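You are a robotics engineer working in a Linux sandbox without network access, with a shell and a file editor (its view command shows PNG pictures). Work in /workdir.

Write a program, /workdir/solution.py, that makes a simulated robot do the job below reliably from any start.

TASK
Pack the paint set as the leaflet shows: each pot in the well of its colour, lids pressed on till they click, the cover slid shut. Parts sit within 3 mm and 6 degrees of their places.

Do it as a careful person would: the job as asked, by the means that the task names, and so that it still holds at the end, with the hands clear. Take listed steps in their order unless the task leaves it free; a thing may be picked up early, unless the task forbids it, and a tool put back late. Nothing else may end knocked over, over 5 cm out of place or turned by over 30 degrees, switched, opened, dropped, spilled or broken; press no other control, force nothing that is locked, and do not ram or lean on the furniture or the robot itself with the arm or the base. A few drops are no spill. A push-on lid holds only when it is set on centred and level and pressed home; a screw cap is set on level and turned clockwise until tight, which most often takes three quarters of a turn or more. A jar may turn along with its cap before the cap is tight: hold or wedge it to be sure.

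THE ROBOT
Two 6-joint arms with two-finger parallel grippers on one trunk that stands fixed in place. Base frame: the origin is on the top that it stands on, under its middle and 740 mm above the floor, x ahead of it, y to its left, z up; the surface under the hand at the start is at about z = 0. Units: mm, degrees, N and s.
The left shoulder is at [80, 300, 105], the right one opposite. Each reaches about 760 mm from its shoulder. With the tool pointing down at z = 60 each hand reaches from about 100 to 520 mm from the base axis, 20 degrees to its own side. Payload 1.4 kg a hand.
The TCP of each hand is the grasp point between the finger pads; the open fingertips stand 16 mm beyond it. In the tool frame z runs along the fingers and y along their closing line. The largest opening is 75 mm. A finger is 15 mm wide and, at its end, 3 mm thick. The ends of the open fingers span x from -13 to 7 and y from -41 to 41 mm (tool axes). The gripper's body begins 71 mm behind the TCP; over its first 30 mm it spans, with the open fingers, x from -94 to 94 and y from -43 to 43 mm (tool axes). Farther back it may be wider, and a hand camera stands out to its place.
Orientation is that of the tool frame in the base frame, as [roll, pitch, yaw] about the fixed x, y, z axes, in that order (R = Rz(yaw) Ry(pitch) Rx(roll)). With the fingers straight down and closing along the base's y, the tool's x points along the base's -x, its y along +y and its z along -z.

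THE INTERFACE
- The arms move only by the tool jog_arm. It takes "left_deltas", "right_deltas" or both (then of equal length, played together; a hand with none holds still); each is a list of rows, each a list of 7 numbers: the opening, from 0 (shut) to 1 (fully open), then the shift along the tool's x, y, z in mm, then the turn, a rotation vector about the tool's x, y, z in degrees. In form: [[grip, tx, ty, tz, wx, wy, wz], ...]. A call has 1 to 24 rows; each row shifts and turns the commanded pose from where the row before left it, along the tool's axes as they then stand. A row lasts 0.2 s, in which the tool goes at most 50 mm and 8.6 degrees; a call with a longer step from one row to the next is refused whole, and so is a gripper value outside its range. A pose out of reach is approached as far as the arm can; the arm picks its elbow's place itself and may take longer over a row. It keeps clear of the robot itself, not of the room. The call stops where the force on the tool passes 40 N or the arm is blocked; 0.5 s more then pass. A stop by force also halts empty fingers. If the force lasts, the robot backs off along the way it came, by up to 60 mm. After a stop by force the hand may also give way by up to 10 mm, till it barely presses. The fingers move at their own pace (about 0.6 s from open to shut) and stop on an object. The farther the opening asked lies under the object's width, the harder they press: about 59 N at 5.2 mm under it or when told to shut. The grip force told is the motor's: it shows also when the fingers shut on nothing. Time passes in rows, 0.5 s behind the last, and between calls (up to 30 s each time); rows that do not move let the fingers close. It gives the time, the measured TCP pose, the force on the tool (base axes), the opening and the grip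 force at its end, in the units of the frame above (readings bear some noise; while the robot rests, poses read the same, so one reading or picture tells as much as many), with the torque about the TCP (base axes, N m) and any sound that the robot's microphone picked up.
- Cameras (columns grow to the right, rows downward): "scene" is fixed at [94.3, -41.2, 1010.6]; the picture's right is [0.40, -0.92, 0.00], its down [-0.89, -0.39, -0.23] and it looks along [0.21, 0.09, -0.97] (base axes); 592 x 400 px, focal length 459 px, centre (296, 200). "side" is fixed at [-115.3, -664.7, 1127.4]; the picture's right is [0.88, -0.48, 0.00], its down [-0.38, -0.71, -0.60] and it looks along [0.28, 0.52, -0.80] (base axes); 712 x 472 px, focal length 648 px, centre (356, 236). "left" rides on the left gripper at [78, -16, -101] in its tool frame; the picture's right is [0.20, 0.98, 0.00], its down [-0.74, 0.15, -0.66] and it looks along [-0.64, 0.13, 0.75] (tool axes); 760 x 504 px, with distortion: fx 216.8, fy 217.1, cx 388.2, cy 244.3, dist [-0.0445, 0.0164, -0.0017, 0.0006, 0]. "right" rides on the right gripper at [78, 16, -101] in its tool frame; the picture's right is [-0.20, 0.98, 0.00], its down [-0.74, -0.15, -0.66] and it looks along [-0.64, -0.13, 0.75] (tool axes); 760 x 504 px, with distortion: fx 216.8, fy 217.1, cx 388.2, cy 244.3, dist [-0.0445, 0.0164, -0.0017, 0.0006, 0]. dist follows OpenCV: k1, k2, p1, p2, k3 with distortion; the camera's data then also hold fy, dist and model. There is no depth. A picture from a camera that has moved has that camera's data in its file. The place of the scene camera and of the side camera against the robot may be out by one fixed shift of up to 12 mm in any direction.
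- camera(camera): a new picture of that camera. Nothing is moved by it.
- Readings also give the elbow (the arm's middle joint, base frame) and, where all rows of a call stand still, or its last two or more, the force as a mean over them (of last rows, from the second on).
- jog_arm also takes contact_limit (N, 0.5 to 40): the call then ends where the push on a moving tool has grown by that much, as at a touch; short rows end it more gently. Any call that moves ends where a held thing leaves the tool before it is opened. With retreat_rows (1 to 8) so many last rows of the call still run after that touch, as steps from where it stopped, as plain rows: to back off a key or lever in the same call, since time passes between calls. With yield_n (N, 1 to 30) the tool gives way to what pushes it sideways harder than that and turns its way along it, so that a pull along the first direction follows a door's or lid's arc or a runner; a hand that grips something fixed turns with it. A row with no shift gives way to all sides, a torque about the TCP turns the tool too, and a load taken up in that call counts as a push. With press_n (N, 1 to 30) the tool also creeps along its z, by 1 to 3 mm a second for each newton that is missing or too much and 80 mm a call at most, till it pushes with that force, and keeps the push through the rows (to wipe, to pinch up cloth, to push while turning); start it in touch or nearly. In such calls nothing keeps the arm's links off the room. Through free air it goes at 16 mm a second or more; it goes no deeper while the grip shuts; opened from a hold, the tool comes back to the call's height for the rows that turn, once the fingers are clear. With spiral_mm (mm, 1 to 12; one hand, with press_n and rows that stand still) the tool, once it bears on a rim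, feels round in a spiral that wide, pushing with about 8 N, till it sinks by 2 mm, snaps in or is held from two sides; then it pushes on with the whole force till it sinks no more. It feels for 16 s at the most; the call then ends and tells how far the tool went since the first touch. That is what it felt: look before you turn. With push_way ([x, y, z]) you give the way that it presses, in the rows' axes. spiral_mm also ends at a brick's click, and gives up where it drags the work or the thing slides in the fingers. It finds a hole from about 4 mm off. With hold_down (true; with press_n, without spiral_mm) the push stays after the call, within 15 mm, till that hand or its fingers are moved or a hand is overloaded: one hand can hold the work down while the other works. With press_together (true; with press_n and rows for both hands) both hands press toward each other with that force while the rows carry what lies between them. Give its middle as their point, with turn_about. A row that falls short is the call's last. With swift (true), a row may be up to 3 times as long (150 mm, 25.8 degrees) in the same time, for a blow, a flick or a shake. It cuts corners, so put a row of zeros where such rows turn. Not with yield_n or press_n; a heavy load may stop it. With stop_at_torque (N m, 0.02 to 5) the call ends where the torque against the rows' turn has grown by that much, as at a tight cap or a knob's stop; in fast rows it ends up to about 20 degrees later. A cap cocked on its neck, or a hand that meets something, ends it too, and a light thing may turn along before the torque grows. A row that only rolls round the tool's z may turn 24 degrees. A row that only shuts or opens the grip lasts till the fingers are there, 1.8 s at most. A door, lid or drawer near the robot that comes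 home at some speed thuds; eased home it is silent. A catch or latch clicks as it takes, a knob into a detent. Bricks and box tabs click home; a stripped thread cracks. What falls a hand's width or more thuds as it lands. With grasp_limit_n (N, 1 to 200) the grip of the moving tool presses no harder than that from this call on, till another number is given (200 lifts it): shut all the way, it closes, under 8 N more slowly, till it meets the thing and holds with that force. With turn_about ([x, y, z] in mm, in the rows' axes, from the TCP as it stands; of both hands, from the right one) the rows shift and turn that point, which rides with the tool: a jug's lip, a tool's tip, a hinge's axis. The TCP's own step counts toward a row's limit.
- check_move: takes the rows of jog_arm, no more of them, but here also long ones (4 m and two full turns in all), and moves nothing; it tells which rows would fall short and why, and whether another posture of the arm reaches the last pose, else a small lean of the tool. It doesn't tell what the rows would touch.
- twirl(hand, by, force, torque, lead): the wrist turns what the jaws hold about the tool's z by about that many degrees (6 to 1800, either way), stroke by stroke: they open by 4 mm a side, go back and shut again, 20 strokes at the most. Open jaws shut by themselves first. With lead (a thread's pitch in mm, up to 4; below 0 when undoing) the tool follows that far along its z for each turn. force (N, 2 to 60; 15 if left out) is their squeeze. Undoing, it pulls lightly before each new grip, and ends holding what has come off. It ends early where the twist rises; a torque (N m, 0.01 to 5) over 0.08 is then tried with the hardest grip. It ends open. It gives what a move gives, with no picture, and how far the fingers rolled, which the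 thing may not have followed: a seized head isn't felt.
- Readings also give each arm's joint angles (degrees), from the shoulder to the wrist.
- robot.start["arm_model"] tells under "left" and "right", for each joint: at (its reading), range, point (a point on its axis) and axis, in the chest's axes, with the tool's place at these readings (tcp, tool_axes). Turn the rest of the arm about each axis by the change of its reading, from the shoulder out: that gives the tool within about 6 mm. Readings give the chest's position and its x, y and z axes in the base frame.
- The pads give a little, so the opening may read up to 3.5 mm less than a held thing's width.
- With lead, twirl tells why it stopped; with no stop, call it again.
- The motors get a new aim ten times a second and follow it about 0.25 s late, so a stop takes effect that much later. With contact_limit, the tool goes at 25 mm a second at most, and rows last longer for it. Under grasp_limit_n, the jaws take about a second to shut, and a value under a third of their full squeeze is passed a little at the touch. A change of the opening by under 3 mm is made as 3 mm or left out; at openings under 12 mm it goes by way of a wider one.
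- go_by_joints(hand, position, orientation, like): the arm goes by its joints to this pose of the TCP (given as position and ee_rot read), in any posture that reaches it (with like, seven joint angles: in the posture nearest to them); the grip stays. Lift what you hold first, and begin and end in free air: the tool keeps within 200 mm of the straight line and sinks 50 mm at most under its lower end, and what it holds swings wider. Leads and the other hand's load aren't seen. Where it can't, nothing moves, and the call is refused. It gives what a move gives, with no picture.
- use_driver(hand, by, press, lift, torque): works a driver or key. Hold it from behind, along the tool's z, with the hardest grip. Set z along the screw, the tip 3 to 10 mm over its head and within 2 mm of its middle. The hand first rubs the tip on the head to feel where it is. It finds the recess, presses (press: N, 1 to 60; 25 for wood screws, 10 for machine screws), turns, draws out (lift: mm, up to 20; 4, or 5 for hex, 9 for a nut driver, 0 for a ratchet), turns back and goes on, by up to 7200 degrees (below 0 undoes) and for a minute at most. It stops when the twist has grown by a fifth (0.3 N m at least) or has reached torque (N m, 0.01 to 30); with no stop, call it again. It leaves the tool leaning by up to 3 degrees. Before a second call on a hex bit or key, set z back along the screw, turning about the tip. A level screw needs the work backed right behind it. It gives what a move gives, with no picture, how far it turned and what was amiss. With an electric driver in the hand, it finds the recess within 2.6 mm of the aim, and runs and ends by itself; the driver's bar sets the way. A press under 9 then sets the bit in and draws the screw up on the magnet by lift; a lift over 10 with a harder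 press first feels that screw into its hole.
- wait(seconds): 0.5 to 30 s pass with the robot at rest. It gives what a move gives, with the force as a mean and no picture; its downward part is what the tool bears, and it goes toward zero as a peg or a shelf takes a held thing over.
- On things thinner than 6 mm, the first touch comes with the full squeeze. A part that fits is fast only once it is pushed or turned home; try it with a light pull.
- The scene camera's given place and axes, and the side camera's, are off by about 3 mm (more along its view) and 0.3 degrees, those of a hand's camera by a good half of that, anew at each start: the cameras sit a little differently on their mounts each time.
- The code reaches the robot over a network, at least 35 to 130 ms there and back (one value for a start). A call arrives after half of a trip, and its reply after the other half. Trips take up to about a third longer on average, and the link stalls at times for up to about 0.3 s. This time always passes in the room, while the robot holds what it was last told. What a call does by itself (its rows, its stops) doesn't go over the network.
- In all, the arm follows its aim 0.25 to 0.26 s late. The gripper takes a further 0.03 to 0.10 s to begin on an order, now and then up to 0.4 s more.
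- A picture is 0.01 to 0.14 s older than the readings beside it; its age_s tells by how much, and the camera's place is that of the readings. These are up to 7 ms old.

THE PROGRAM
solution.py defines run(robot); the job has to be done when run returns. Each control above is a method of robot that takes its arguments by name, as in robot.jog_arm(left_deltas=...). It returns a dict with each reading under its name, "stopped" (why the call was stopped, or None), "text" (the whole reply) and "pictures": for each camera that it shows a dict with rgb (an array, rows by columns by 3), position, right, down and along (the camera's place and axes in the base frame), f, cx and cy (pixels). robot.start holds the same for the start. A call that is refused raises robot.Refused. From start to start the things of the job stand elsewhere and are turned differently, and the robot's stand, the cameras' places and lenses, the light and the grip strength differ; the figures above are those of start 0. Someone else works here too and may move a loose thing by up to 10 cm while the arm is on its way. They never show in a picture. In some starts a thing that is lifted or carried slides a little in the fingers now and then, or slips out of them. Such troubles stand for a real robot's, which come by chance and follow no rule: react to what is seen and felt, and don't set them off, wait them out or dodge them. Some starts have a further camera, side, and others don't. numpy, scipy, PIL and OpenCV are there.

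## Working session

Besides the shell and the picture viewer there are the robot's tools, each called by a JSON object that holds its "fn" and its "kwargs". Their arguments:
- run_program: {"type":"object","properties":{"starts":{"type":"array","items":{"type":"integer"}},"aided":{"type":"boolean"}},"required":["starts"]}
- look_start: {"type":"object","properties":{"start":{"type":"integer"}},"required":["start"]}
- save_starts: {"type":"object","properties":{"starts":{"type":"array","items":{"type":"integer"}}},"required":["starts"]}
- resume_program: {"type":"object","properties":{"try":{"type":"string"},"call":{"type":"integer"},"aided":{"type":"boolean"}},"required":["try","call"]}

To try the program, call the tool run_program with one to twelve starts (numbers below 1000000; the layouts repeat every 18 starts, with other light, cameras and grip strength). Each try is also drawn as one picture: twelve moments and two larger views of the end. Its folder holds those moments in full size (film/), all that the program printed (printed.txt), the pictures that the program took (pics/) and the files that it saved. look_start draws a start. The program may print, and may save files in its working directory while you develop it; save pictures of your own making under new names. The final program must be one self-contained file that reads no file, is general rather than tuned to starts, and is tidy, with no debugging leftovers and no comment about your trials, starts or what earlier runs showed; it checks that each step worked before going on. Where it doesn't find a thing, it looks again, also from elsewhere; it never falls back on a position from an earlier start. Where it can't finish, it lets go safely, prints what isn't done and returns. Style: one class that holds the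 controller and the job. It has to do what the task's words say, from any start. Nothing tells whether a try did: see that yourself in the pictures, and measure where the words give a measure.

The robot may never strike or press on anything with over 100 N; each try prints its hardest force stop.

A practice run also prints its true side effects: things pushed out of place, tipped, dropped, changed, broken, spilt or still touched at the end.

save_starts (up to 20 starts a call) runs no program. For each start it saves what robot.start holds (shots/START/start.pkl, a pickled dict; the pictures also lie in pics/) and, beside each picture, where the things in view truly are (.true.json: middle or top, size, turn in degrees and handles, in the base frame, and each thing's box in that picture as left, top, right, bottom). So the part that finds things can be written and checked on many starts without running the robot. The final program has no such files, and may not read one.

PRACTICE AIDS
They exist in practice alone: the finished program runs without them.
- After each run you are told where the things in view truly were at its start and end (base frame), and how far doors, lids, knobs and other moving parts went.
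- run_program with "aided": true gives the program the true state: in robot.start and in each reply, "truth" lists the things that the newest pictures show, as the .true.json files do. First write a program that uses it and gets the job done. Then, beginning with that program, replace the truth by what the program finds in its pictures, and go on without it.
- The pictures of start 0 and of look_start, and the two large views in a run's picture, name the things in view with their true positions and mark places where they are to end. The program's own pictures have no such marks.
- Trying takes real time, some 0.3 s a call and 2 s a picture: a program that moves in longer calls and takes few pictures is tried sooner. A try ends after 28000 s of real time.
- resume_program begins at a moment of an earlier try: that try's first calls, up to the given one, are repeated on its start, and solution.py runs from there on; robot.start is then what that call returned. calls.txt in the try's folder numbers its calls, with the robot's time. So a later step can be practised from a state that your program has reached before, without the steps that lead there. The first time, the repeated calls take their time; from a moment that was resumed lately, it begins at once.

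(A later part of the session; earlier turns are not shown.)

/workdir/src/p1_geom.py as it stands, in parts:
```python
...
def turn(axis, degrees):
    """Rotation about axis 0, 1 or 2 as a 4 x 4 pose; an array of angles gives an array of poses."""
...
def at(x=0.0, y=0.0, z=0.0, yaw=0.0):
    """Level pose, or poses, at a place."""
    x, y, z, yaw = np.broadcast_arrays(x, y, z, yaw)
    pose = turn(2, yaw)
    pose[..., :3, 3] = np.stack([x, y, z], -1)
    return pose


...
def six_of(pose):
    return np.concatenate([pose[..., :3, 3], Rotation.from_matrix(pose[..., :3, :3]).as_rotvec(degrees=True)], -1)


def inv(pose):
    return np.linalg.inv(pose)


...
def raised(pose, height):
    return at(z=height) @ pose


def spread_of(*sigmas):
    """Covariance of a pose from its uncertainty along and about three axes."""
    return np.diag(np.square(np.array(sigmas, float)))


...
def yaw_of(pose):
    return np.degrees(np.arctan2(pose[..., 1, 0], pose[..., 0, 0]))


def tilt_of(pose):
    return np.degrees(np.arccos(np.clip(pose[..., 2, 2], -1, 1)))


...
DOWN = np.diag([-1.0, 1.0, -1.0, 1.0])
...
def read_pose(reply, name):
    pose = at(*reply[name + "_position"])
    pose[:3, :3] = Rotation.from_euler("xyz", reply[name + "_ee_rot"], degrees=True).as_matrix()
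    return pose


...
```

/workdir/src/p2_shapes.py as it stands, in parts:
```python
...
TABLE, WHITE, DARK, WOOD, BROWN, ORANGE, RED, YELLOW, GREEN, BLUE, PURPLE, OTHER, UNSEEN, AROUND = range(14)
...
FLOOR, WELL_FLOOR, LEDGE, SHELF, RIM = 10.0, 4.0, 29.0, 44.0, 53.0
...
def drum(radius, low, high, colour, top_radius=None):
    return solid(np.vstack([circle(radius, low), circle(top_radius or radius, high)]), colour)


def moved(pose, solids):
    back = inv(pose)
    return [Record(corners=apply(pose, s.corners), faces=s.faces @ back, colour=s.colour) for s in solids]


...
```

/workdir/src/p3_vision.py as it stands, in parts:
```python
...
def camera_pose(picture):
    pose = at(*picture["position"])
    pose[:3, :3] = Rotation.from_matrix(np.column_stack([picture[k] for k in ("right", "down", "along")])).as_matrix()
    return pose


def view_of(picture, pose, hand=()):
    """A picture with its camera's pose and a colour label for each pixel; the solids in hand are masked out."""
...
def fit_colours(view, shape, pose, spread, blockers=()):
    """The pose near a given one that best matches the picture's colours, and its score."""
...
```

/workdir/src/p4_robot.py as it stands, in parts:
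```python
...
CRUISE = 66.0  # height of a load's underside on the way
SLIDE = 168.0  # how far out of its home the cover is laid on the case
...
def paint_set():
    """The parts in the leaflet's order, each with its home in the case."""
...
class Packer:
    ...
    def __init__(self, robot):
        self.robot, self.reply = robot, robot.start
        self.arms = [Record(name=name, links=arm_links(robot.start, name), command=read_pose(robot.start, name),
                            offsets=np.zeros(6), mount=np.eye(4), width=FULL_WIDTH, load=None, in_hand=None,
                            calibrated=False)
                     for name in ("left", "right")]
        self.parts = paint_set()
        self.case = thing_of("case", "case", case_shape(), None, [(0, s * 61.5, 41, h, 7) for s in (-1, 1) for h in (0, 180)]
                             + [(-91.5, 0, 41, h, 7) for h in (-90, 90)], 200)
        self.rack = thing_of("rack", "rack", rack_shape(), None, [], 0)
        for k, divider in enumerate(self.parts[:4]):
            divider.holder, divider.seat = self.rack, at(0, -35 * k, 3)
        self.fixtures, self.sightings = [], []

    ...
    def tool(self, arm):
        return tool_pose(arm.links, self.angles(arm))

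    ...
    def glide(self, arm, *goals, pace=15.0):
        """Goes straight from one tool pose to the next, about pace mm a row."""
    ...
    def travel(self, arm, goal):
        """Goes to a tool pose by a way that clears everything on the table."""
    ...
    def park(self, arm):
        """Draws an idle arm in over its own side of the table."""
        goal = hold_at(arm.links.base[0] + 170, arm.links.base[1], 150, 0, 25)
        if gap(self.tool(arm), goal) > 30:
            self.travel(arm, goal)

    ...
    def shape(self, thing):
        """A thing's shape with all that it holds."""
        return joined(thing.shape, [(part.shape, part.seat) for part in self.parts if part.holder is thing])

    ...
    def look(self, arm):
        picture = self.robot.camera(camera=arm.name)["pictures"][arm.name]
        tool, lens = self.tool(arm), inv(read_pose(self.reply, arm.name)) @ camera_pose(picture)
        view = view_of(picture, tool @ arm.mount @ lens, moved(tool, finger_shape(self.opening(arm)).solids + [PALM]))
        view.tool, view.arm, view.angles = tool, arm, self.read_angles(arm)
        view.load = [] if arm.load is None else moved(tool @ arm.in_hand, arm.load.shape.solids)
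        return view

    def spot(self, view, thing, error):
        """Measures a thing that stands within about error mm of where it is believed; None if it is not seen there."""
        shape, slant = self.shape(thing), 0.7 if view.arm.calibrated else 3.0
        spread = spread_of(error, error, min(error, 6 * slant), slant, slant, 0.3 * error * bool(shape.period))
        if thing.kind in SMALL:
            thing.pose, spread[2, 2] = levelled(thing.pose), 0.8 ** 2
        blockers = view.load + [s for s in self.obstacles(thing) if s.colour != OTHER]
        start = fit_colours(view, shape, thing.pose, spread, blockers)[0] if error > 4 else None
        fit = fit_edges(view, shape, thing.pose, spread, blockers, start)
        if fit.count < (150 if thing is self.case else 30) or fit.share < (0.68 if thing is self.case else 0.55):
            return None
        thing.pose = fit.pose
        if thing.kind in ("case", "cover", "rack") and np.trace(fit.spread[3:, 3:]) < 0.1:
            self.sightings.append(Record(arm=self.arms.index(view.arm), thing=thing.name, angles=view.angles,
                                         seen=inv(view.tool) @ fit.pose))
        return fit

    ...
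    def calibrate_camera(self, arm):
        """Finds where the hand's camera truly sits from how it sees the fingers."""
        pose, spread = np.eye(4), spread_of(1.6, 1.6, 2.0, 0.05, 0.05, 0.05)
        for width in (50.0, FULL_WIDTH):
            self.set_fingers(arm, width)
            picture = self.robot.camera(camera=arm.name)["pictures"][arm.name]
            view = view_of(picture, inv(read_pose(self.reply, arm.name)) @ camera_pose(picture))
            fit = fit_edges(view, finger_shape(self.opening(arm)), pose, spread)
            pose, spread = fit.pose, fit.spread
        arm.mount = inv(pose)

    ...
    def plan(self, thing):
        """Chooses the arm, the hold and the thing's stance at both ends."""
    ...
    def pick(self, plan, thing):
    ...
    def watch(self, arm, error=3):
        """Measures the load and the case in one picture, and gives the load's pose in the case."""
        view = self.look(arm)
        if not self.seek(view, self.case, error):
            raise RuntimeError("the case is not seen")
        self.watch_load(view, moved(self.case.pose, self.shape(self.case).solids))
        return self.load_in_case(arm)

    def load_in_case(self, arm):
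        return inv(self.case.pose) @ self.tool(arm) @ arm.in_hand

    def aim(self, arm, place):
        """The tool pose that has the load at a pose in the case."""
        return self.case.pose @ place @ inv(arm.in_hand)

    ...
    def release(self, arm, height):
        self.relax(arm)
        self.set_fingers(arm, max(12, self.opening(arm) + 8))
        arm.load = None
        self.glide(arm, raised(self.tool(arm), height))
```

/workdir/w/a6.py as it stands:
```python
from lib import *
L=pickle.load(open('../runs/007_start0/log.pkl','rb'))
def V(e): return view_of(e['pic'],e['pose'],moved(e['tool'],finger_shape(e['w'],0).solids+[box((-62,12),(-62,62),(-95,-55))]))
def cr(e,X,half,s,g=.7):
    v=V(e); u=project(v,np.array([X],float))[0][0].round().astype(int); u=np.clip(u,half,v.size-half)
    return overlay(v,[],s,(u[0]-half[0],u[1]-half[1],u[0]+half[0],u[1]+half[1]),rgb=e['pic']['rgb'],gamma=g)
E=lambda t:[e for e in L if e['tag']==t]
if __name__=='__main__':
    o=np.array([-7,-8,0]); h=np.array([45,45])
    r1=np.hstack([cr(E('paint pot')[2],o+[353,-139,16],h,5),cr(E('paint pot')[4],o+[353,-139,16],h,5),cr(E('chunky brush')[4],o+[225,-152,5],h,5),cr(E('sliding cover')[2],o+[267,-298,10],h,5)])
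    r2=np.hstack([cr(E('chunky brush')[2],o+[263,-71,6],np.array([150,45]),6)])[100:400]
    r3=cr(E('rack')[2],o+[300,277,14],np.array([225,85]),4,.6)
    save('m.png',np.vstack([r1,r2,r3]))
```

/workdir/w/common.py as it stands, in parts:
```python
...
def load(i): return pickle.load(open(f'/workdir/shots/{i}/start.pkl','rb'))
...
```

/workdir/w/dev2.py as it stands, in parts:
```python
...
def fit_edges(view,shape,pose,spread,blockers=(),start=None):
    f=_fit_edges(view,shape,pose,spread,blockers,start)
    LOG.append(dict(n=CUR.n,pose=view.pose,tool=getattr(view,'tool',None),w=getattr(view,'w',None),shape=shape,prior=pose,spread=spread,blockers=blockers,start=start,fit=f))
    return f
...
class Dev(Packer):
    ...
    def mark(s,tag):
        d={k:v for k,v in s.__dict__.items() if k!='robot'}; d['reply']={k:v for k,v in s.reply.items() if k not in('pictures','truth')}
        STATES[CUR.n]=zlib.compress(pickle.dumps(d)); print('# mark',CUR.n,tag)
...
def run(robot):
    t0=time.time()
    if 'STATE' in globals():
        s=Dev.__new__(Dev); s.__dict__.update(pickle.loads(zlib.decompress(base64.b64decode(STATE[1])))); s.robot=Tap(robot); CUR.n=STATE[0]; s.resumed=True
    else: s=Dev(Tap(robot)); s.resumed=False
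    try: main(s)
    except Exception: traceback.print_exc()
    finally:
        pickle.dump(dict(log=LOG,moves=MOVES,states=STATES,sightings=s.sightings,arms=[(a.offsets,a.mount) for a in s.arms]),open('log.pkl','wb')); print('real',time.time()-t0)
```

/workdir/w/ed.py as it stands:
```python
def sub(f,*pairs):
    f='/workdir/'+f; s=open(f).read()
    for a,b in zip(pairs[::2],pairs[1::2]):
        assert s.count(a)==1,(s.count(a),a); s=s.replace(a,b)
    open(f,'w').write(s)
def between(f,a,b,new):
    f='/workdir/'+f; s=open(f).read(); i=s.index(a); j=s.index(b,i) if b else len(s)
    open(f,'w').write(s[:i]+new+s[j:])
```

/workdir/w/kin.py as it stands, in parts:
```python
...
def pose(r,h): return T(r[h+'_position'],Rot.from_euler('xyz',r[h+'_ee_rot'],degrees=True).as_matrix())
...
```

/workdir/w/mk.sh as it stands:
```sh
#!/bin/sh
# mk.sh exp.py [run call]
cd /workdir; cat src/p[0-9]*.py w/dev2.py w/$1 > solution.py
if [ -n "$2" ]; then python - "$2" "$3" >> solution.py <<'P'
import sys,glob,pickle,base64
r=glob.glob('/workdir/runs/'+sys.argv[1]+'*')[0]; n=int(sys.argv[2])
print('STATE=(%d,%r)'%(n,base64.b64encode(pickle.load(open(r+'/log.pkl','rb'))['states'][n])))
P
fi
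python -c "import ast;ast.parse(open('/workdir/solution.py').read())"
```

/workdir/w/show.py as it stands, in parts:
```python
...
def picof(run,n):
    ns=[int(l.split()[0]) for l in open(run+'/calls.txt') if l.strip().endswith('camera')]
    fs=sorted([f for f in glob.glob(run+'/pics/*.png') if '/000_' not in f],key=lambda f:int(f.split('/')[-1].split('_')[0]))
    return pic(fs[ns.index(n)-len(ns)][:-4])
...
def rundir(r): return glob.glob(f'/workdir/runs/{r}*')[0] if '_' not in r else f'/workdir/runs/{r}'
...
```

```bash
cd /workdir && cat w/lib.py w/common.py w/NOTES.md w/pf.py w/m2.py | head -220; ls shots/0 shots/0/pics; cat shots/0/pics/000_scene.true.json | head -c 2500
```

```text
import glob
for _f in sorted(glob.glob('/workdir/src/p[0-3]*.py')): exec(compile(open(_f).read(),_f,'exec'))
from common import load,truth,save,pic,montage,crop,scatter,pickle
import time,sys
np.set_printoptions(suppress=True,linewidth=200,precision=2)
PAL=np.array([(128,128,128),(255,255,255),(0,0,0),(220,180,130),(90,55,30),(255,120,0),(230,0,0),(255,240,0),(0,200,0),(0,60,255),(170,0,220),(0,220,220),(60,0,60)],np.uint8)
def overlay(view,items,s=2,box=None,flip=True,rgb=None,gamma=1):
    im=np.clip(view.rgb if rgb is None else rgb,0,255); im=(255*(im/255.)**gamma).astype(np.uint8); P=[]
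    for it in items:
        pts,_=visible_edges(view,it[0],it[1],it[2] if len(it)>2 else ()); P.append(project(view,apply(it[1],pts))[0])
    if box is None: box=(0,0,*view.size)
    elif np.isscalar(box):
        c=np.clip((np.vstack(P).min(0)+np.vstack(P).max(0))/2 if len(np.vstack(P)) else view.size/2,box/2,view.size-box/2).astype(int); box=(c[0]-box//2,c[1]-box//2,c[0]+box//2,c[1]+box//2)
    im=cv2.resize(im[box[1]:box[3],box[0]:box[2]],None,fx=s,fy=s,interpolation=cv2.INTER_CUBIC)
    for u,col in zip(P,[(255,0,255),(0,255,255),(0,255,0),(255,0,0)]*9):
        for a in u-box[:2]: cv2.circle(im,tuple((((a+.5)*s-.5)*16).round().astype(int)),14,col,-1,cv2.LINE_AA,4)
    return np.ascontiguousarray(im[::-1,::-1]) if flip else im
def tpose(t): return at(t['centre'][0],t['centre'][1],t['foot_top_z'][0],t['yaw'])
import os
if os.path.exists('/workdir/w/m.png'): os.remove('/workdir/w/m.png')
import cv2, numpy as np, pickle, json, glob
def load(i): return pickle.load(open(f'/workdir/shots/{i}/start.pkl','rb'))
def truth(i):
    th={}
    for f in glob.glob(f'/workdir/shots/{i}/pics/*.true.json'):
        for t in json.load(open(f))['things']:
            th[(t['name'],tuple(t['centre']))]=t
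    return list(th.values())
def proj(p,X):
    X=np.asarray(X,float); d=X-np.asarray(p['position'])
    x=d@np.asarray(p['right']); y=d@np.asarray(p['down']); z=d@np.asarray(p['along'])
    x=x/z;y=y/z
    if 'dist' in p:
        k1,k2,p1,p2,k3=p['dist']; r2=x*x+y*y; g=1+k1*r2+k2*r2*r2+k3*r2**3
        x,y=x*g+2*p1*x*y+p2*(r2+2*x*x), y*g+p1*(r2+2*y*y)+2*p2*x*y
    return np.stack([p['f']*x+p['cx'],p.get('fy',p['f'])*y+p['cy']],-1)
def planeview(p,O,U,V,w,h,s):
    u,v=np.meshgrid((np.arange(int(w*s))+.5)/s,(np.arange(int(h*s))+.5)/s)
    X=np.asarray(O,float)+u[...,None]*np.asarray(U,float)+v[...,None]*np.asarray(V,float)
    q=proj(p,X).astype(np.float32)
    return cv2.remap(p['rgb'],q[...,0],q[...,1],cv2.INTER_CUBIC)
def save(n,rgb): cv2.imwrite(n,rgb[...,::-1])
def pic(path):
    p=json.load(open(path+'.json')); p['rgb']=cv2.imread(path+'.png')[...,::-1].copy()
    for k in('position','right','down','along'): p[k]=np.array(p[k],float)
    return p
def montage(paths,out,cols=2,s=1.0,flip=True):
    ims=[]
    for f in paths:
        a=cv2.imread(f) if isinstance(f,str) else f[...,::-1]
        if flip: a=a[::-1,::-1]
        a=cv2.resize(a,None,fx=s,fy=s,interpolation=cv2.INTER_CUBIC if s>=1 else cv2.INTER_AREA)
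        if isinstance(f,str): cv2.putText(a,f.split('/')[-1][:-4],(4,16),0,.55,(255,0,255),2)
        ims.append(a)
    H=max(i.shape[0] for i in ims);W=max(i.shape[1] for i in ims)
    ims=[np.pad(i,((0,H-i.shape[0]),(0,W-i.shape[1]),(0,0))) for i in ims]
    while len(ims)%cols: ims.append(np.zeros_like(ims[0]))
    cv2.imwrite(out,np.vstack([np.hstack(ims[j:j+cols]) for j in range(0,len(ims),cols)]))
def crop(f,box,s,flip=True,gamma=1.0):
    a=cv2.imread(f) if isinstance(f,str) else f[...,::-1]
    if flip: a=a[::-1,::-1]
    x0,y0,x1,y1=box
    a=cv2.resize(a[y0:y1,x0:x1],None,fx=s,fy=s,interpolation=cv2.INTER_CUBIC)[...,::-1]
    return (255*(a/255.)**gamma).astype(np.uint8)
def scatter(x,y,c,xr,yr,xs,ys,size=(480,400)):
    im=np.full((size[1],size[0],3),30,np.uint8)
    X=lambda v:(v-xr[0])/(xr[1]-xr[0])*size[0]; Y=lambda v:size[1]-(v-yr[0])/(yr[1]-yr[0])*size[1]
    for v in np.arange(np.ceil(xr[0]/xs)*xs,xr[1],xs): cv2.line(im,(int(X(v)),0),(int(X(v)),size[1]),(70,70,70)); cv2.putText(im,'%g'%round(v,3),(int(X(v)),size[1]-3),0,.35,(255,255,255))
    for v in np.arange(np.ceil(yr[0]/ys)*ys,yr[1],ys): cv2.line(im,(0,int(Y(v))),(size[0],int(Y(v))),(70,70,70)); cv2.putText(im,'%g'%round(v,3),(0,int(Y(v))),0,.35,(255,255,255))
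    a=X(np.asarray(x)).astype(int);b=Y(np.asarray(y)).astype(int); ok=(a>=0)&(a<size[0]-1)&(b>=0)&(b<size[1]-1)
    c=np.broadcast_to(c,(len(a),3))
    for i in(0,1):
        for j in(0,1): im[b[ok]+i,a[ok]+j]=c[ok]
    return im
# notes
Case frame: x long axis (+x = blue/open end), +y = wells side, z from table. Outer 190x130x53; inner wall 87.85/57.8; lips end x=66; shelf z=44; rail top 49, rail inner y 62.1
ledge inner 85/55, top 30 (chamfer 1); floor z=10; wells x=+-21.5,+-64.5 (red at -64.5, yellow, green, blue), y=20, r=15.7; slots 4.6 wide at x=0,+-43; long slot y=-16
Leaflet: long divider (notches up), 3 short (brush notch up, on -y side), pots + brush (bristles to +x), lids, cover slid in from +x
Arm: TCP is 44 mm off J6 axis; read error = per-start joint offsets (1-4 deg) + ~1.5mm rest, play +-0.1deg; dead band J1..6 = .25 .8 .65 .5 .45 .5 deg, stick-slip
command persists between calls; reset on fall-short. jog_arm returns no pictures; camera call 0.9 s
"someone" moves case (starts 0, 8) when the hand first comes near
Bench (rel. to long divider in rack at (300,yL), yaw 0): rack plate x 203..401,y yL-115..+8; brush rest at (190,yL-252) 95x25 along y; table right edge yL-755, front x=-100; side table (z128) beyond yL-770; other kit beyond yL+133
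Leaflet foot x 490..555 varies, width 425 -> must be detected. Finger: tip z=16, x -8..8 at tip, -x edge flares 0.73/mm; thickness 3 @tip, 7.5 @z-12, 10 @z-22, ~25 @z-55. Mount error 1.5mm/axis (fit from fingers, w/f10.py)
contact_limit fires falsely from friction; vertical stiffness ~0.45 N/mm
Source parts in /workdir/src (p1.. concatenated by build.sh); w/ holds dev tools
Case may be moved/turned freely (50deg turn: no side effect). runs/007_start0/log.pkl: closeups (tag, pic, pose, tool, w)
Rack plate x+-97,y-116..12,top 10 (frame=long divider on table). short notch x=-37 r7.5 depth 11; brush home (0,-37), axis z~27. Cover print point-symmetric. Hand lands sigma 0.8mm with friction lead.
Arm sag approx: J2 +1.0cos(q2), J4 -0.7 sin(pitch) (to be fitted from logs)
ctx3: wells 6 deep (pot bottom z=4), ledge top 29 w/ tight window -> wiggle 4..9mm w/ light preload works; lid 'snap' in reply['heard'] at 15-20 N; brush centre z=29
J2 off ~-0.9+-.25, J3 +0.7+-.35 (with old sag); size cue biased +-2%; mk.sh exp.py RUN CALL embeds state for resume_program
from a6 import *
def all_edges(view,shape,pose):
    eye=apply(inv(pose),[view.eye])[0]
    points,along,radius=shape.edges[:,:3],shape.edges[:,3:6],shape.edges[:,6:]
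    across=np.cross(along,eye-points); distance=np.linalg.norm(across,axis=1,keepdims=True)+1e-9
    across,share=across/distance,np.clip(radius/distance,-1,1)
    points=points+radius*(across*np.sqrt(1-share**2)+np.cross(across,along)*share)
    return points,along,eye
def ln(a,b,n):
    a=np.array(a,float);b=np.array(b,float); return np.array([[*(a+(b-a)*(k+.5)/n),*(b-a)/np.linalg.norm(b-a),0] for k in range(n)])
def fl(r,a,b,n): e=ln((0,0,a),(0,0,b),n); return np.vstack([e+np.eye(7)[6]*s*r for s in(-1,1)])
def parfit(make,P,views,priors,sig,free,Rs=(3,2.5,2,1.5,1.5),blk=None):
    P=dict(P); poses=list(priors); sig=np.array(sig,float)
    poses=[fit_edges(v,make(Record(**P)),p,np.diag(sig**2)*.5).pose for v,p in zip(views,poses)]
    for R in Rs:
        S=make(Record(**P)); obs=[]
        for v,p in zip(views,poses):
            X,D,eye=all_edges(v,S,p); W=apply(p,X); ok=~hidden(eye,X,S.solids)&(labels_at(v,W)!=UNSEEN)
            off=np.arange(-2*R-1,2*R+2)/2; c,_=edge_profiles(v,p,X,D,off)
            l,m,r=c[:,:-2],c[:,1:-1],c[:,2:]; pk=(m>=l)&(m>r)&(m>4); col=(pk*np.minimum(m,25)*np.exp(-off[1:-1]**2/(R*R))).argmax(1); i=np.arange(len(X))
            a,b,cc=l[i,col],m[i,col],r[i,col]; miss=off[1:-1][col]+np.clip(.25*(a-cc)/np.minimum(a-2*b+cc,-1e-6),-.5,.5)
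            u=project(v,W)[0]; t=project(v,apply(p,X+.2*D))[0]-u; t/=np.linalg.norm(t,axis=1,keepdims=True)+1e-9; n=t[:,::-1]*(-1,1)
            obs.append((ok&pk[i,col],u+miss[:,None]*n,n))
        def f(x):
            Q=dict(P); Q.update(zip(free,x)); S=make(Record(**Q),False); out=[]
            for k,(v,p0,(ok,q,n)) in enumerate(zip(views,priors,obs)):
                d=x[len(free)+6*k:][:6]; p=p0@motion(d)
                out+=[((project(v,apply(p,all_edges(v,S,p)[0]))[0]-q)*n).sum(1)[ok],d/np.maximum(sig,1e-3)*.4]
            return np.concatenate(out+[(x[:len(free)]-[P[k] for k in free])*.1])
        x0=np.r_[[P[k] for k in free],np.concatenate([six_of(inv(a)@b) for a,b in zip(priors,poses)])]
        r=least_squares(f,x0,loss='cauchy',f_scale=max(.3,R/5),max_nfev=5); P.update(zip(free,r.x))
        poses=[p0@motion(r.x[len(free)+6*k:][:6]) for k,p0 in enumerate(priors)]
    print({k:round(float(P[k]),2) for k in free},'med',np.median(np.abs(r.fun)).round(2)); print(np.array([six_of(p)[:3] for p in poses]).T)
    return make(Record(**P)),poses
def mk(solids,edges,col,full): return shape_of(solids(),edges,col,360) if full else Record(edges=np.vstack(edges))
if __name__=='__main__':
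    o=np.array([-7,-8,0]); ims=[]
    def pot(g,full=True): return mk(lambda:[drum(15,0,g.zs,GREEN),drum(g.rn,g.zs,g.zn,WHITE),drum(g.rp,g.zn,g.zp,GREEN)],[ring(g.rb,0),ring(g.rn,g.zs),ring(g.rn2,g.zn),ring(g.rp,g.zp),fl(g.r,2,22,8)],GREEN,full)
    vs=[V(e) for e in E('paint pot')]; pr=[fit_colours(v,pot_shape(GREEN),at(346,-147),spread_of(6,6,4,0,0,0))[0] for v in vs]
    S,ps=parfit(pot,dict(r=15,rb=14.8,zs=25,rn=14,rn2=14,zn=31,rp=12.7,zp=32),vs,pr,(3,3,6,.6,.6,0),['rb','zs','rn','rn2','zn','rp','zp'])
    ims+=[overlay(v,[(S,p)],3,120,gamma=.7) for v,p in zip(vs,ps)][-5:]
    def lid(g,full=True): return mk(lambda:[drum(16,0,g.zc,WHITE),drum(g.rt,g.zc,g.zt,WHITE)],[ring(g.rb,0),ring(g.r,g.zc),ring(g.rt,g.zt),fl(g.r,1,9,4)],WHITE,full)
    vs=[V(e) for e in E('pot lid')[::2]+E('pot lid')[3:4]+E('chunky brush')[::4]+E('paint pot')[2:4]]; pr=[fit_edges(v,lid_shape(),at(212,-159,-4),spread_of(3,3,3,.5,.5,0)).pose for v in vs]
    S,ps=parfit(lid,dict(r=16,rb=16,zc=9.8,rt=14.8,zt=11),vs,pr,(3,3,6,.6,.6,0),['rb','zc','rt','zt'])
    ims+=[overlay(v,[(S,p)],3,120,gamma=.7) for v,p in zip(vs,ps)][-5:]
    ly=at(z=6)@turn(1,90)
    def brush(g,full=True): return mk(lambda:moved(ly,[drum(6,g.e+4,g.f,PURPLE),drum(5.6,g.f,g.b,OTHER),drum(5.5,g.b,76,WOOD,2)]),[moved_edges(ly,e) for e in(fl(g.r,-68,28,24),ring(6,g.f,16),ring(5.7,g.b,16),fl(g.rf,34,50,5))]+[ln((g.e,-1,6),(g.e,1,6),3),ln((76,-1,6),(76,1,6),3)],PURPLE,full)
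    vs=[V(e) for e in E('chunky brush')[:4]+E('paint pot')[:1]]; pr=[fit_colours(v,brush_shape(),at(256,-79,0,15),spread_of(6,6,4,0,0,2))[0] for v in vs]
    S,ps=parfit(brush,dict(r=6,f=30,b=53,rf=5.7,e=-76),vs,pr,(4,3,6,.6,.6,1),['r','f','b','rf'])
    ims+=[overlay(v,[(S,p)],1.5,240,gamma=.7) for v,p in zip(vs,ps)]
    def cover(g,full=True): return mk(lambda:[box((-93,93),(-61,61),(0,g.t)),box((-g.hx,g.hx),(-g.hy,g.hy),(g.t,g.h))],[ln((x*a,y*b,z),(-x*b,y*a,z),n) for a,b in((1,1),(-1,1),(-1,-1),(1,-1)) for x,y,z,n in((g.x,g.y,g.t,30),(g.x,g.y,0,30),(g.hx,g.hy,g.h,8),(g.hx,g.hy,g.t,8))],WOOD,full)
    vs=[V(e) for e in E('sliding cover')+E('pot lid')[4:]]; pr=[fit_colours(v,cover_shape(),at(260,-306,0,-83),spread_of(6,6,4,0,0,2))[0] for v in vs]
    S,ps=parfit(cover,dict(x=93,y=61,t=4,hx=6,hy=20,h=20),vs,pr,(4,4,6,.6,.6,1),['y','t','hx','hy','h'])
    ims+=[overlay(v,[(S,p)],1,360,gamma=.7) for v,p in zip(vs,ps)][:5]
    montage(ims,'m.png',5,1,False)
    v=vs[2];p=ps[2]; g=grid(np.arange(61,-61,-.5),np.arange(-93,93,.5),[4])[:,[1,0,2]]; u=project(v,apply(p,g))[0].reshape(244,372,2).astype(np.float32)
    cv=[];
    for v,p in zip(vs[:4:3],ps[:4:3]): u=project(v,apply(p,g))[0].reshape(244,372,2).astype(np.float32); cv.append(cv2.remap(v.rgb,u,None,1).astype(np.uint8))
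    im=cv2.imread('m.png')[...,::-1]; row=np.zeros((244,im.shape[1],3),np.uint8); row[:,:372]=cv[0]; row[:,400:772]=cv[1]; row[:,800:1172]=cv[0][::-1,::-1]; save('m.png',np.vstack([im,row]))
from lib import *
D=pickle.load(open('kin.pkl','rb'))
def torques(lk,q,c):
    sh,el,end,wr,tool=joint_frames(lk,q)
    com=(tool@np.array([c[0],0,c[1],1]))[:,:3]
    def tq(fr,ax,p): return np.einsum('ij,ij->i',np.cross(p-fr[:,:3,3],(0,0,-1.)),fr[:,:3,ax])/1000
    return [tq(sh,1,com),tq(sh,1,el[:,:3,3]),tq(el,1,com),tq(el,1,end[:,:3,3]),tq(end,1,com),tq(wr,0,com),tq(tool@at(*lk.crank)@DOWN,2,com)]
def model(d,g,mode):
    if mode=='old': return sag(d.q)
    t=torques(d.lk,d.q,(-44+g[7]*10,-130+g[8]*10)); z=0*t[0]
    return np.stack([z,g[0]*t[0]+g[1]*t[1],g[2]*t[2]+g[3]*t[3],g[4]*t[4],g[5]*t[5],g[6]*t[6]],-1)
def run(mode,extra):
    NP=9+extra
    def res(x,show=False):
        out=[x[:9]*.02]
        for k,d in enumerate(D):
            p=x[9+k*NP:][:NP]; q=d.q+p[:6]+model(d,x,mode); lk=d.lk; seen=d.seen
            if extra>=3: c=at(78,0,-101); seen=c@motion(np.r_[0,0,0,p[9:12]])@inv(c)@seen; out.append(p[9:12]/.2)
            if extra>=6: seen=at(*p[12:15])@seen; out.append(p[12:15]/1.)
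            if extra>=12: q=q+p[15:21]*(d.q-d.q.mean(0))/100; out.append(p[15:21]/1.)
            P=tool_pose(lk,q)@seen; r=six_of(inv(at(d.c[0]+p[6],d.c[1]+p[7],0,d.c[2]+p[8]))@P)
            T=tool_pose(lk,q); rt=(at(d.c[0]+p[6],d.c[1]+p[7],0,d.c[2]+p[8])@inv(seen))[:,:3,3]-T[:,:3,3]
            out+=[(np.column_stack([rt,r[:,3:]/.25])).ravel(),p[:6]/2.5]
            if show: print(d.tag,len(r),p[:6],p[9:],'rms',1.48*np.median(np.abs(np.column_stack([rt,r[:,3:]])),0))
        return np.concatenate(out)
    for d in D:
        P=tool_pose(d.lk,d.q)@d.seen; d.c=(np.median(P[:,0,3]),np.median(P[:,1,3]),np.median(yaw_of(P)))
    x=np.zeros(9+NP*len(D))
    for l in('soft_l1','cauchy'): r=least_squares(res,x,loss=l,f_scale=1.5,max_nfev=15); x=r.x
    print(mode,extra,'cost',r.cost.round(1),x[:9]); res(x,True)
if __name__=='__main__':
    run('old',0); run('new',0); run('new',3); run('new',6); run('new',12)
shots/0:
pics
start.pkl

shots/0/pics:
000_left.json
000_left.png
000_left.true.json
000_right.json
000_right.png
000_right.true.json
000_scene.json
000_scene.png
000_scene.true.json
000_side.json
000_side.png
000_side.true.json
{"time_s": 0.0, "things": [{"name": "paint case", "centre": [318.0, 82.0, 26.0], "size": [190.0, 130.0, 53.0], "yaw": -85.0, "tilt": 0, "foot_top_z": [0.0, 53.0], "box": [233, 142, 336, 228]}, {"name": "long divider", "centre": [300.0, 312.0, 14.0], "size": [175.0, 4.0, 22.0], "yaw": 0.0, "tilt": 0, "foot_top_z": [3.0, 25.0], "box": [170, 120, 207, 191]}, {"name": "short divider", "centre": [300.0, 277.0, 14.0], "size": [115.0, 4.0, 22.0], "yaw": 0.0, "tilt": 0, "foot_top_z": [3.0, 25.0], "box": [190, 137, 215, 185]}, {"name": "short divider", "centre": [300.0, 242.0, 14.0], "size": [115.0, 4.0, 22.0], "yaw": 0.0, "tilt": 0, "foot_top_z": [3.0, 25.0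], "box": [204, 143, 229, 191]}, {"name": "short divider", "centre": [300.0, 207.0, 14.0], "size": [115.0, 4.0, 22.0], "yaw": 0.0, "tilt": 0, "foot_top_z": [3.0, 25.0], "box": [219, 149, 243, 197]}, {"name": "paint pot", "centre": [446.0, -49.0, 16.0], "size": [30.0, 30.0, 32.0], "yaw": 110.0, "tilt": 0, "foot_top_z": [0.0, 32.0], "box": [354, 150, 368, 166]}, {"name": "paint pot", "centre": [462.0, 154.0, 16.0], "size": [30.0, 30.0, 32.0], "yaw": 57.0, "tilt": 0, "foot_top_z": [0.0, 32.0], "box": [275, 111, 288, 128]}, {"name": "paint pot", "centre": [353.0, -139.0, 16.0], "size": [30.0, 30.0, 32.0], "yaw": 165.0, "tilt": 0, "foot_top_z": [0.0, 32.0], "box": [376, 203, 392, 219]}, {"name": "paint pot", "centre": [113.0, 81.0, 16.0], "size": [30.0, 30.0, 32.0], "yaw": 134.0, "tilt": 0, "foot_top_z": [0.0, 32.0], "box": [240, 265, 255, 280]}, {"name": "chunky brush", "centre": [263.0, -71.0, 6.0], "size": [152.0, 12.0, 12.0], "yaw": 15.0, "tilt": 0, "foot_top_z": [0.0, 12.0], "box": [333, 203, 345, 272]}, {"name": "sliding cover", "centre": [267.0, -298.0, 10.0], "size": [186.0, 122.0, 20.0], "yaw": -83.0, "tilt": 0, "foot_top_z": [0.0, 20.0], "box": [389, 238, 485, 311]}, {"name": "pot lid", "centre": [448.0, 254.0, 6.0], "size": [32.0, 32.0, 11.0], "yaw": 48.0, "tilt": 0, "foot_top_z": [0.0, 11.0], "box": [233, 103, 247, 118]}, {"name": "pot lid", "centre": [59.0, -71.0, 6.0], "size": [32.0, 32.0, 11.0], "yaw": -174.0, "tilt": 0, "foot_top_z": [0.0, 11.0], "box": [296, 317, 311, 334]}, {"name": "pot lid", "centre": [225.0, -152.0, 6.0], "size": [32.0, 32.0, 11.0], "yaw": 53.0, "tilt": 0, "foot_top_z": [0.0, 11.0], "box": [360, 260, 375, 275]}, {"name": "pot lid", "centre": [128.0, 14.0, 6.0], "size": [32.0, 32.0, 11.0], "yaw": 124.0, "tilt": 0, "foot_top_z": [0.0, 11.0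], "box": [271, 271, 287, 286]}, {"name": "
```

View /workdir/start0/pics/000_side.png

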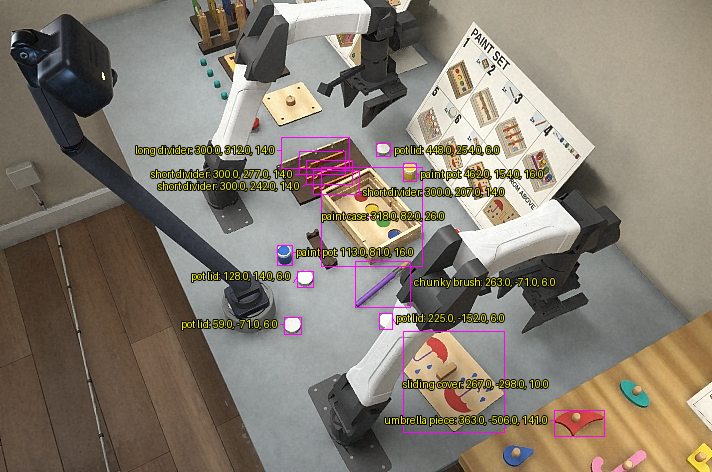

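View /workdir/start0/pics/000_scene.png

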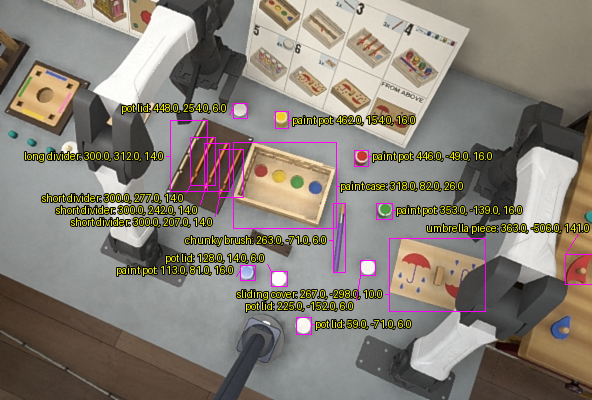

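```bash
cd /workdir/w && cat > l1.py <<'E'
from show import *
for r in ['013_start0','014_start18','014_start19','014_start22']:
    run=rundir(r); D=pickle.load(open(run+'/log.pkl','rb')); mv=D['moves']
    calls=[l.split() for l in open(run+'/calls.txt')]
    ns=[int(l[0]) for l in calls if l[-1]=='camera']
    for ai,h in enumerate(('left','right')):
        T=[];L=[];N=[]
        for n in ns:
            m=[m for m in mv if m['n']==n-1 and m['h']==h]
            if not m: continue
            p=picof(run,n)
            t=read_pose(m[0]['r'],h); l=inv(t)@camera_pose(p)
            if np.abs(l[:3,3]-(78,0,-101)).max()>30: continue
            T.append(t);L.append(l);N.append(n)
        T=np.array(T);L=np.array(L)
        if len(T)<4: continue
        for sel in (slice(0,7),slice(None)):
            t=T[sel];l=L[sel]
            A=np.concatenate([np.tile(np.eye(3),(len(t),1,1)),t[:,:3,:3].transpose(0,2,1)],2).reshape(-1,6)
            x=np.linalg.lstsq(A,l[:,:3,3].ravel(),rcond=None)[0]; res=A@x-l[:,:3,3].ravel()
            w=Rotation.from_matrix(l[:,:3,:3]@L[0,:3,:3].T).as_rotvec(degrees=True)
            y=np.linalg.lstsq(A,w.ravel(),rcond=None)[0]; rr=A@y-w.ravel()
            print(r,h,len(t),'L',x[:3],'e',x[3:],'rms',res.std().round(2),'| w',y[:3],'eps',y[3:],'rms',rr.std().round(3))
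        fe=[e for e in D['log'] if e['tool'] is None][2*ai:2*ai+2]
        print('    finger:',[(inv(e['fit'].pose)@e['pose'])[:3,3] for e in fe])
print(p['position'],p['right'],m)
E
python l1.py | cut -c1-400
```

```text
013_start0 left 7 L [ 76.79 -15.76 -98.52] e [-1.86 -1.3   1.86] rms 0.12 | w [-0.04  0.1  -0.67] eps [ 0.   -0.04 -0.68] rms 0.034
013_start0 left 51 L [  77.71  -16.07 -100.71] e [-0.73 -1.   -0.34] rms 0.29 | w [ 0.02 -0.03 -0.29] eps [ 0.02  0.09 -0.28] rms 0.039
    finger: []
013_start0 right 7 L [  67.82   15.59 -117.44] e [ -0.04  -0.33 -18.1 ] rms 0.17 | w [ 0.72 -0.05  0.98] eps [-0.03  0.08  1.18] rms 0.027
013_start0 right 15 L [  77.67   15.94 -101.09] e [-0.49 -0.69  0.97] rms 0.15 | w [ 0.05 -0.07 -0.15] eps [ 0.02  0.11 -0.15] rms 0.026
    finger: []
014_start18 left 7 L [  77.49  -16.04 -101.38] e [ 0.    1.09 -1.  ] rms 0.14 | w [ 0.08  0.03 -0.08] eps [ 0.08 -0.08  0.03] rms 0.028
014_start18 left 37 L [  77.52  -16.08 -101.14] e [-0.02  1.18 -0.7 ] rms 0.16 | w [ 0.05  0.03 -0.11] eps [ 0.08 -0.08 -0.01] rms 0.049
    finger: [array([  78.85,  -16.91, -100.13]), array([  79.27,  -17.05, -100.99])]
014_start18 right 7 L [  77.81   16.14 -100.51] e [-0.2   0.74  1.4 ] rms 0.22 | w [-0.06  0.01 -0.05] eps [ 0.05 -0.03 -0.16] rms 0.032
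014_start18 right 37 L [  77.72   16.15 -101.  ] e [-0.08  0.81  0.93] rms 0.25 | w [-0.01  0.03  0.11] eps [ 0.06 -0.05  0.  ] rms 0.048
    finger: [array([  77.16,   15.84, -100.72]), array([  77.34,   15.87, -100.92])]
014_start19 left 7 L [  77.71  -15.99 -101.36] e [ 1.12  0.26 -0.75] rms 0.11 | w [-0.03  0.05 -0.  ] eps [-0.03  0.01 -0.01] rms 0.022
014_start19 left 37 L [  77.69  -16.11 -100.91] e [ 1.19  0.38 -0.47] rms 0.22 | w [-0.05  0.04 -0.04] eps [-0.04  0.03 -0.04] rms 0.036
    finger: [array([  78.36,  -18.07, -100.41]), array([  78.65,  -18.13, -100.95])]
014_start19 right 7 L [  77.79   16.14 -100.71] e [0.89 0.39 1.38] rms 0.1 | w [-0.06 -0.04 -0.05] eps [-0.03  0.05 -0.06] rms 0.029
014_start19 right 37 L [  77.73   16.06 -100.65] e [0.72 0.46 1.33] rms 0.17 | w [-0.05 -0.04 -0.04] eps [-0.04  0.03 -0.07] rms 0.031
    finger: [array([  78.98,   14.53, -103.01]), array([  79.33,   14.59, -103.7 ])]
014_start22 left 7 L [  77.64  -16.12 -100.84] e [-1.37 -0.33 -0.58] rms 0.14 | w [ 0.05 -0.02 -0.07] eps [ 0.08 -0.02  0.01] rms 0.026
014_start22 left 37 L [  77.7   -16.21 -100.91] e [-1.26 -0.28 -0.55] rms 0.17 | w [ 0.05 -0.   -0.03] eps [ 0.05 -0.02  0.03] rms 0.032
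    finger: [array([  76.62,  -13.57, -102.87]), array([  76.96,  -13.54, -103.46])]
014_start22 right 7 L [  77.76   15.91 -100.99] e [-0.86 -0.42  1.09] rms 0.12 | w [ 0.08  0.07 -0.02] eps [ 0.09 -0.01  0.04] rms 0.034
014_start22 right 37 L [  77.8    16.06 -100.94] e [-0.79 -0.43  1.2 ] rms 0.16 | w [ 0.08  0.07 -0.01] eps [ 0.08 -0.01  0.01] rms 0.035
    finger: [array([  79.26,   17.17, -101.25]), array([  79.54,   17.22, -101.72])]
[ 329.  -198.6  139.8] [-0.92 -0.38  0.11] [{'n': 187, 'h': 'right', 'cmd': array([[  0.49,  -0.84,  -0.24, 279.97],
       [ -0.76,  -0.55,   0.35, -92.78],
       [ -0.42,   0.01,  -0.91,  80.3 ],
       [  0.  ,   0.  ,   0.  ,   1.  ]]), 'ok': True, 'o': {}, 'r': {'stopped': None, 'text': "clock: 238.2\nleft_position: [243.8, 300.9, 171.5]\nleft_ee_rot: [-179.4, 28.9, -176.8]\nleft_force: [0.4, 0.1, -0.8]\nleft_wrist_torque: [0.0, -0.04, -0.08]\nleft_grip_width: 40.0\nleft_gripper_force: 0.0\nleft_joint angles: [-0.1, -35.2, 0.0, 119.9, 66.4, 90.9, 2.8]\nleft_elbow: [-72.0, 300.1, 321.3]\
```

```bash
cd /workdir/w && cat > e1.py <<'E'
from ed import *
sub('src/p4_robot.py',
'''offsets=np.zeros(6), mount=np.eye(4), width''','''offsets=np.zeros(6), lens=None, width''',
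'''        tool, lens = self.tool(arm), inv(read_pose(self.reply, arm.name)) @ camera_pose(picture)
        view = view_of(picture, tool @ arm.mount @ lens, moved''','''        tool = self.tool(arm)
        view = view_of(picture, tool @ arm.lens, moved''',
'''        arm.mount = inv(pose)''','''        arm.lens = inv(pose) @ view.pose''',
'''        start = fit_colours(view, shape, thing.pose, spread, blockers)[0] if error > 4 else None
        fit = fit_edges(view, shape, thing.pose, spread, blockers, start)
''','''        starts = [None] + ([fit_colours(view, shape, thing.pose, spread, blockers)[0]] if error > 4 else [])
        fit = max((fit_edges(view, shape, thing.pose, spread, blockers, start) for start in starts), key=lambda f: f.score)
''')
sub('w/dev2.py','(a.offsets,a.mount)','(a.offsets,a.lens)')
E
python e1.py
cat > exp13.py <<'E'
def main(s):
    for a,b in zip(s.parts,paint_set()):
        a.__dict__.update({k:v for k,v in b.__dict__.items() if k not in('pose','holder','seat')})
        if a.holder is s.case: a.seat[2,3]=a.home[2,3]
    for arm in s.arms:
        if not hasattr(arm,'lens'): s.calibrate_camera(arm); print(arm.lens[:3,3])
    s.fixtures=moved(at(5),[drum(50,0,70,OTHER),drum(32,0,900,OTHER)])
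    for k,thing in enumerate(s.parts[9:]):
        if thing.holder is s.case: continue
        s.mark(thing.name)
        try: plan=s.plan(thing)
        except RuntimeError as e: print(e); continue
        arm=plan.arm; home=s.home=plan.home
        print('==',thing.name,arm.name,'lean',tilt_of(plan.hold@DOWN).round(),'home yaw',yaw_of(home).round(),plan.width)
        for o in s.arms:
            if o is not arm: s.park(o)
        try: s.pick(plan,thing)
        except RuntimeError as e: print(e); continue
        z=home[2,3]; up=lambda h,yaw=0: raised(home@turn(2,yaw),h-z)
        F=lambda: (s.reply[arm.name+'_force'],six_of(inv(home)@s.load_in_case(arm)))
        if thing.kind=='lid':
            d=at(*[(0,0),(2,0),(0,2.5),(-3,0)][k])
            s.travel(arm,s.aim(arm,up(CRUISE))); s.watch(arm,6)
            s.glide(arm,s.aim(arm,up(44))); s.watch(arm)
            pot=s.parts[4+k]; v=s.look(arm); pot.holder=None
            f=fit_edges(v,pot.shape,s.case.pose@pot.seat,spread_of(.7,.7,.3,.3,.3,0),v.load+moved(s.case.pose,s.shape(s.case).solids)); pot.holder=s.case
            print('  pot',f.count,round(f.share,2),six_of(inv(s.case.pose@pot.seat)@f.pose)); s.mark('above')
            s.glide(arm,s.aim(arm,up(z+2)@d),pace=4); print('  read',*F()); p=s.watch(arm)
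            way=s.tool(arm)[2,:3]*-1
            s.reply=s.robot.jog_arm(**{arm.name+'_deltas':[[0.]*7]*3},press_n=24,spiral_mm=4,push_way=way.tolist())
            arm.command=read_pose(s.reply,arm.name)
            print('  spiral',*F(),[l for l in s.reply['text'].split('\n') if not l.startswith(('left_','right_','chest'))]); s.watch(arm)
            s.release(arm,CRUISE-z)
            v=s.look(arm); thing.holder,thing.seat=s.case,home; s.spot(v,s.case,4); thing.holder=None
            f=fit_edges(v,thing.shape,s.case.pose@home,spread_of(2,2,2,2,2,1),moved(s.case.pose,s.shape(s.case).solids)); print('  RESULT',f.count,round(f.share,2),six_of(inv(s.case.pose@home)@f.pose))
            thing.holder=s.case
        else:
            out=lambda x,h,dip=0: at(x+2,0,SHELF+h)@turn(1,-dip)@inv(at(2,0,SHELF))@home
            F=lambda: (s.reply[arm.name+'_force'],six_of(s.load_in_case(arm)@inv(home)@at(2,0,SHELF))-(2,0,SHELF,0,0,0))
            s.home=at(2,0,SHELF)@turn(2,yaw_of(home))
            s.travel(arm,s.aim(arm,out(SLIDE,22))); s.watch(arm,6)
            s.glide(arm,s.aim(arm,out(SLIDE,9,1))); s.watch(arm); s.mark('cover above')
            s.glide(arm,s.aim(arm,out(SLIDE,0,1)),pace=4); print('  read',*F()); s.watch(arm); print('  seen',*F())
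            for x,h,dip in((145,.4,.5),(110,.4,0),(60,.4,0),(20,.4,0),(0,.4,0),(-8,.4,0)):
                b=s.case.pose; s.glide(arm,s.aim(arm,out(x,h,dip)),pace=6); print('  read',x,*F()); s.watch(arm,8); print('  seen',*F(),'case',six_of(inv(b)@s.case.pose))
            s.release(arm,40)
    s.mark('end')
E
./mk.sh exp13.py 013 222
```

```text
(no output)
```

{"fn": "resume_program", "kwargs": {"try": "013_start0", "call": 222, "aided": true}}

```text
start 0: the program ran to its end; ended at 448 s after 62 calls; force stops 0; side effects: none; picture: runs/016_start0/film.png
truly, at the start (base frame, mm): paint case middle [318.0, 82.0, 26.0], turned -85.0 degrees; long divider middle [300.0, 312.0, 14.0], turned 0.0 degrees; short divider middle [300.0, 277.0, 14.0], turned 0.0 degrees; short divider middle [300.0, 242.0, 14.0], turned 0.0 degrees; short divider middle [300.0, 207.0, 14.0], turned 0.0 degrees; paint pot middle [446.0, -49.0, 16.0], turned 110.0 degrees; paint pot middle [462.0, 154.0, 16.0], turned 57.0 degrees; paint pot middle [353.0, -139.0, 16.0], turned 165.0 degrees; paint pot middle [113.0, 81.0, 16.0], turned 134.0 degrees; chunky brush middle [263.0, -71.0, 6.0], turned 15.0 degrees; sliding cover middle [267.0, -298.0, 10.0], turned -83.0 degrees; pot lid middle [448.0, 254.0, 6.0], turned 48.0 degrees; pot lid middle [59.0, -71.0, 6.0], turned -174.0 degrees; pot lid middle [225.0, -152.0, 6.0], turned 53.0 degrees; pot lid middle [128.0, 14.0, 6.0], turned 124.0 degrees; umbrella piece middle [363.0, -506.0, 141.0], turned -70.0 degrees
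truly, at the end (base frame, mm): paint case middle [451.0, 163.0, 37.0], turned 44.0 degrees; long divider middle [462.0, 151.0, 35.0], turned 44.0 degrees; short divider middle [420.0, 132.0, 32.0], turned 134.0 degrees; short divider middle [451.0, 162.0, 32.0], turned 134.0 degrees; short divider middle [481.0, 192.0, 32.0], turned 134.0 degrees; paint pot middle [431.0, 297.0, 15.0], turned -161.0 degrees; paint pot middle [463.0, 312.0, 15.0], turned 42.0 degrees; paint pot middle [436.0, 201.0, 35.0], turned 32.0 degrees; paint pot middle [456.0, 361.0, 15.0], turned -1.0 degrees; chunky brush middle [433.0, 340.0, 6.0], turned -5.0 degrees; sliding cover middle [253.0, -329.0, 10.0], turned -84.0 degrees; pot lid middle [426.0, 312.0, 16.0], turned 19.0 degrees; pot lid middle [474.0, 301.0, 16.0], turned -137.0 degrees; pot lid middle [204.0, -194.0, 6.0], turned 51.0 degrees; pot lid middle [128.0, 14.0, 6.0], turned 124.0 degrees; large raindrop piece middle [247.0, -505.0, 141.0], turned -105.0 degrees
n 30.0 home yaw 180.0 32
  254 spot lid of the yellow pot OK 74 0.93 [ 1.8  6.5  2.8 -0.1 -1.3 -0. ] z 2.8
  256 spot lid of the yellow pot OK 73 0.81 [-0.3  1.   0.3  0.3 -0.4 -0. ] z 3.1
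  260 load 39 0.92 [-0.6  0.1  1.5  0.1 -0.2  0. ] slid 5 [-2.4  0.3  2.4  0.1  0.3  0. ] w 31.1
  262 spot case OK 1138 0.77 [-14.9  -9.9  -1.7   0.1  -0.6   0.8] z -2.4
  262 watch [-17.6  -9.   38.9  -0.   -0.3  -0.6] | load 40 0.65 [-0.5  0.1  1.4  0.1 -0.1  0. ] slid 8 [-4.9  0.3  4.3 -0.1 -1.5  0. ]
  264 watch [-3.1 -0.2 16.4  0.  -0.1 -0.4] | load 42 0.83 [-0.5 -0.3  1.3 -0.1 -0.1 -0. ] slid 5 [-2.3 -0.2  2.1 -0.2  0.5 -0. ]
  pot 68 0.91 [-0.6  0.7 -0.   0.3 -0.  -0. ]
# mark 265 above
  read [0.2, -1.0, 1.5] [ 0.7  2.5  7.3 -0.1 -0.2  0.2]
  267 watch [ 0.6  2.3  7.3 -0.2 -0.2  0.1] | load 41 0.85 [-0.2 -0.1  1.2 -0.2 -0.2 -0. ] slid 2 [-1.6  0.1  1.9 -0.1  0.  -0. ]
  spiral [0.2, -1.2, 14.6] [ 3.7 -4.2  2.7 -0.7 -1.8 -0.2] ['clock: 415.6', "right joints allow a turn about the tool's z of: [160.0, -80.0]", 'the right tool went since the first touch: [3.0, 2.5, -2.5]']
  269 watch [ 4.8 -2.2  1.6 -0.6 -1.7  0.1] | load 34 0.41 [-0.6  0.1 -1.6 -0.1  0.2 -0. ] slid 11 [-4.9  0.1  5.6 -0.2  7.9 -0. ]
  !! 271 jog_arm None None ["right hand out of reach, approached as far as the arm can: row 1 (row 1: the arm can't take that pose from this posture; short by 0.0 mm and 3.0 degrees)"]
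  273 spot case FAIL 951 0.67 [-0.4 -0.3  2.2  0.1  0.2  0.2] z -1.7
  RESULT 56 0.75 [-1.5  0.7  5.1  0.9 -0.9 -0. ]
# mark 273 lid of the green pot
== lid of the green pot left lean 18.0 home yaw 0.0 32
  276 spot lid of the green pot FAIL 46 0.38 [ 31.9 -46.7   0.5   0.1   0.    0. ] z 0.5
  276 spot lid of the green pot FAIL 75 0.48 [ 0.8 -2.4 -0.3  0.8  1.8 -0. ] z -0.3
  276 spot lid of the green pot FAIL 36 0.49 [ 1.2 -0.9 -0.4 -0.2  0.   0. ] z -0.4
the lid of the green pot is not where it was
# mark 276 lid of the blue pot
== lid of the blue pot left lean 6.0 home yaw 0.0 32
  278 spot lid of the blue pot OK 71 0.29 [-3.7 -8.6  0.7  0.3 -0.6  0. ] z 0.7
  280 spot lid of the blue pot OK 71 0.92 [-3.  -2.3 -3.  -0.8  0.7  0. ] z 1.3
the fingers missed the lid of the blue pot
# mark 282 cover
== cover right lean 24.0 home yaw 0.0 12
  !! 284 jog_arm None None ["right hand out of reach, approached as far as the arm can: row 2 (row 2: the arm would meet the robot's body; short by 30.0 mm and 2.0 degrees)"]
the right arm was stopped on its way
# mark 284 end
real 284.48224782943726
```

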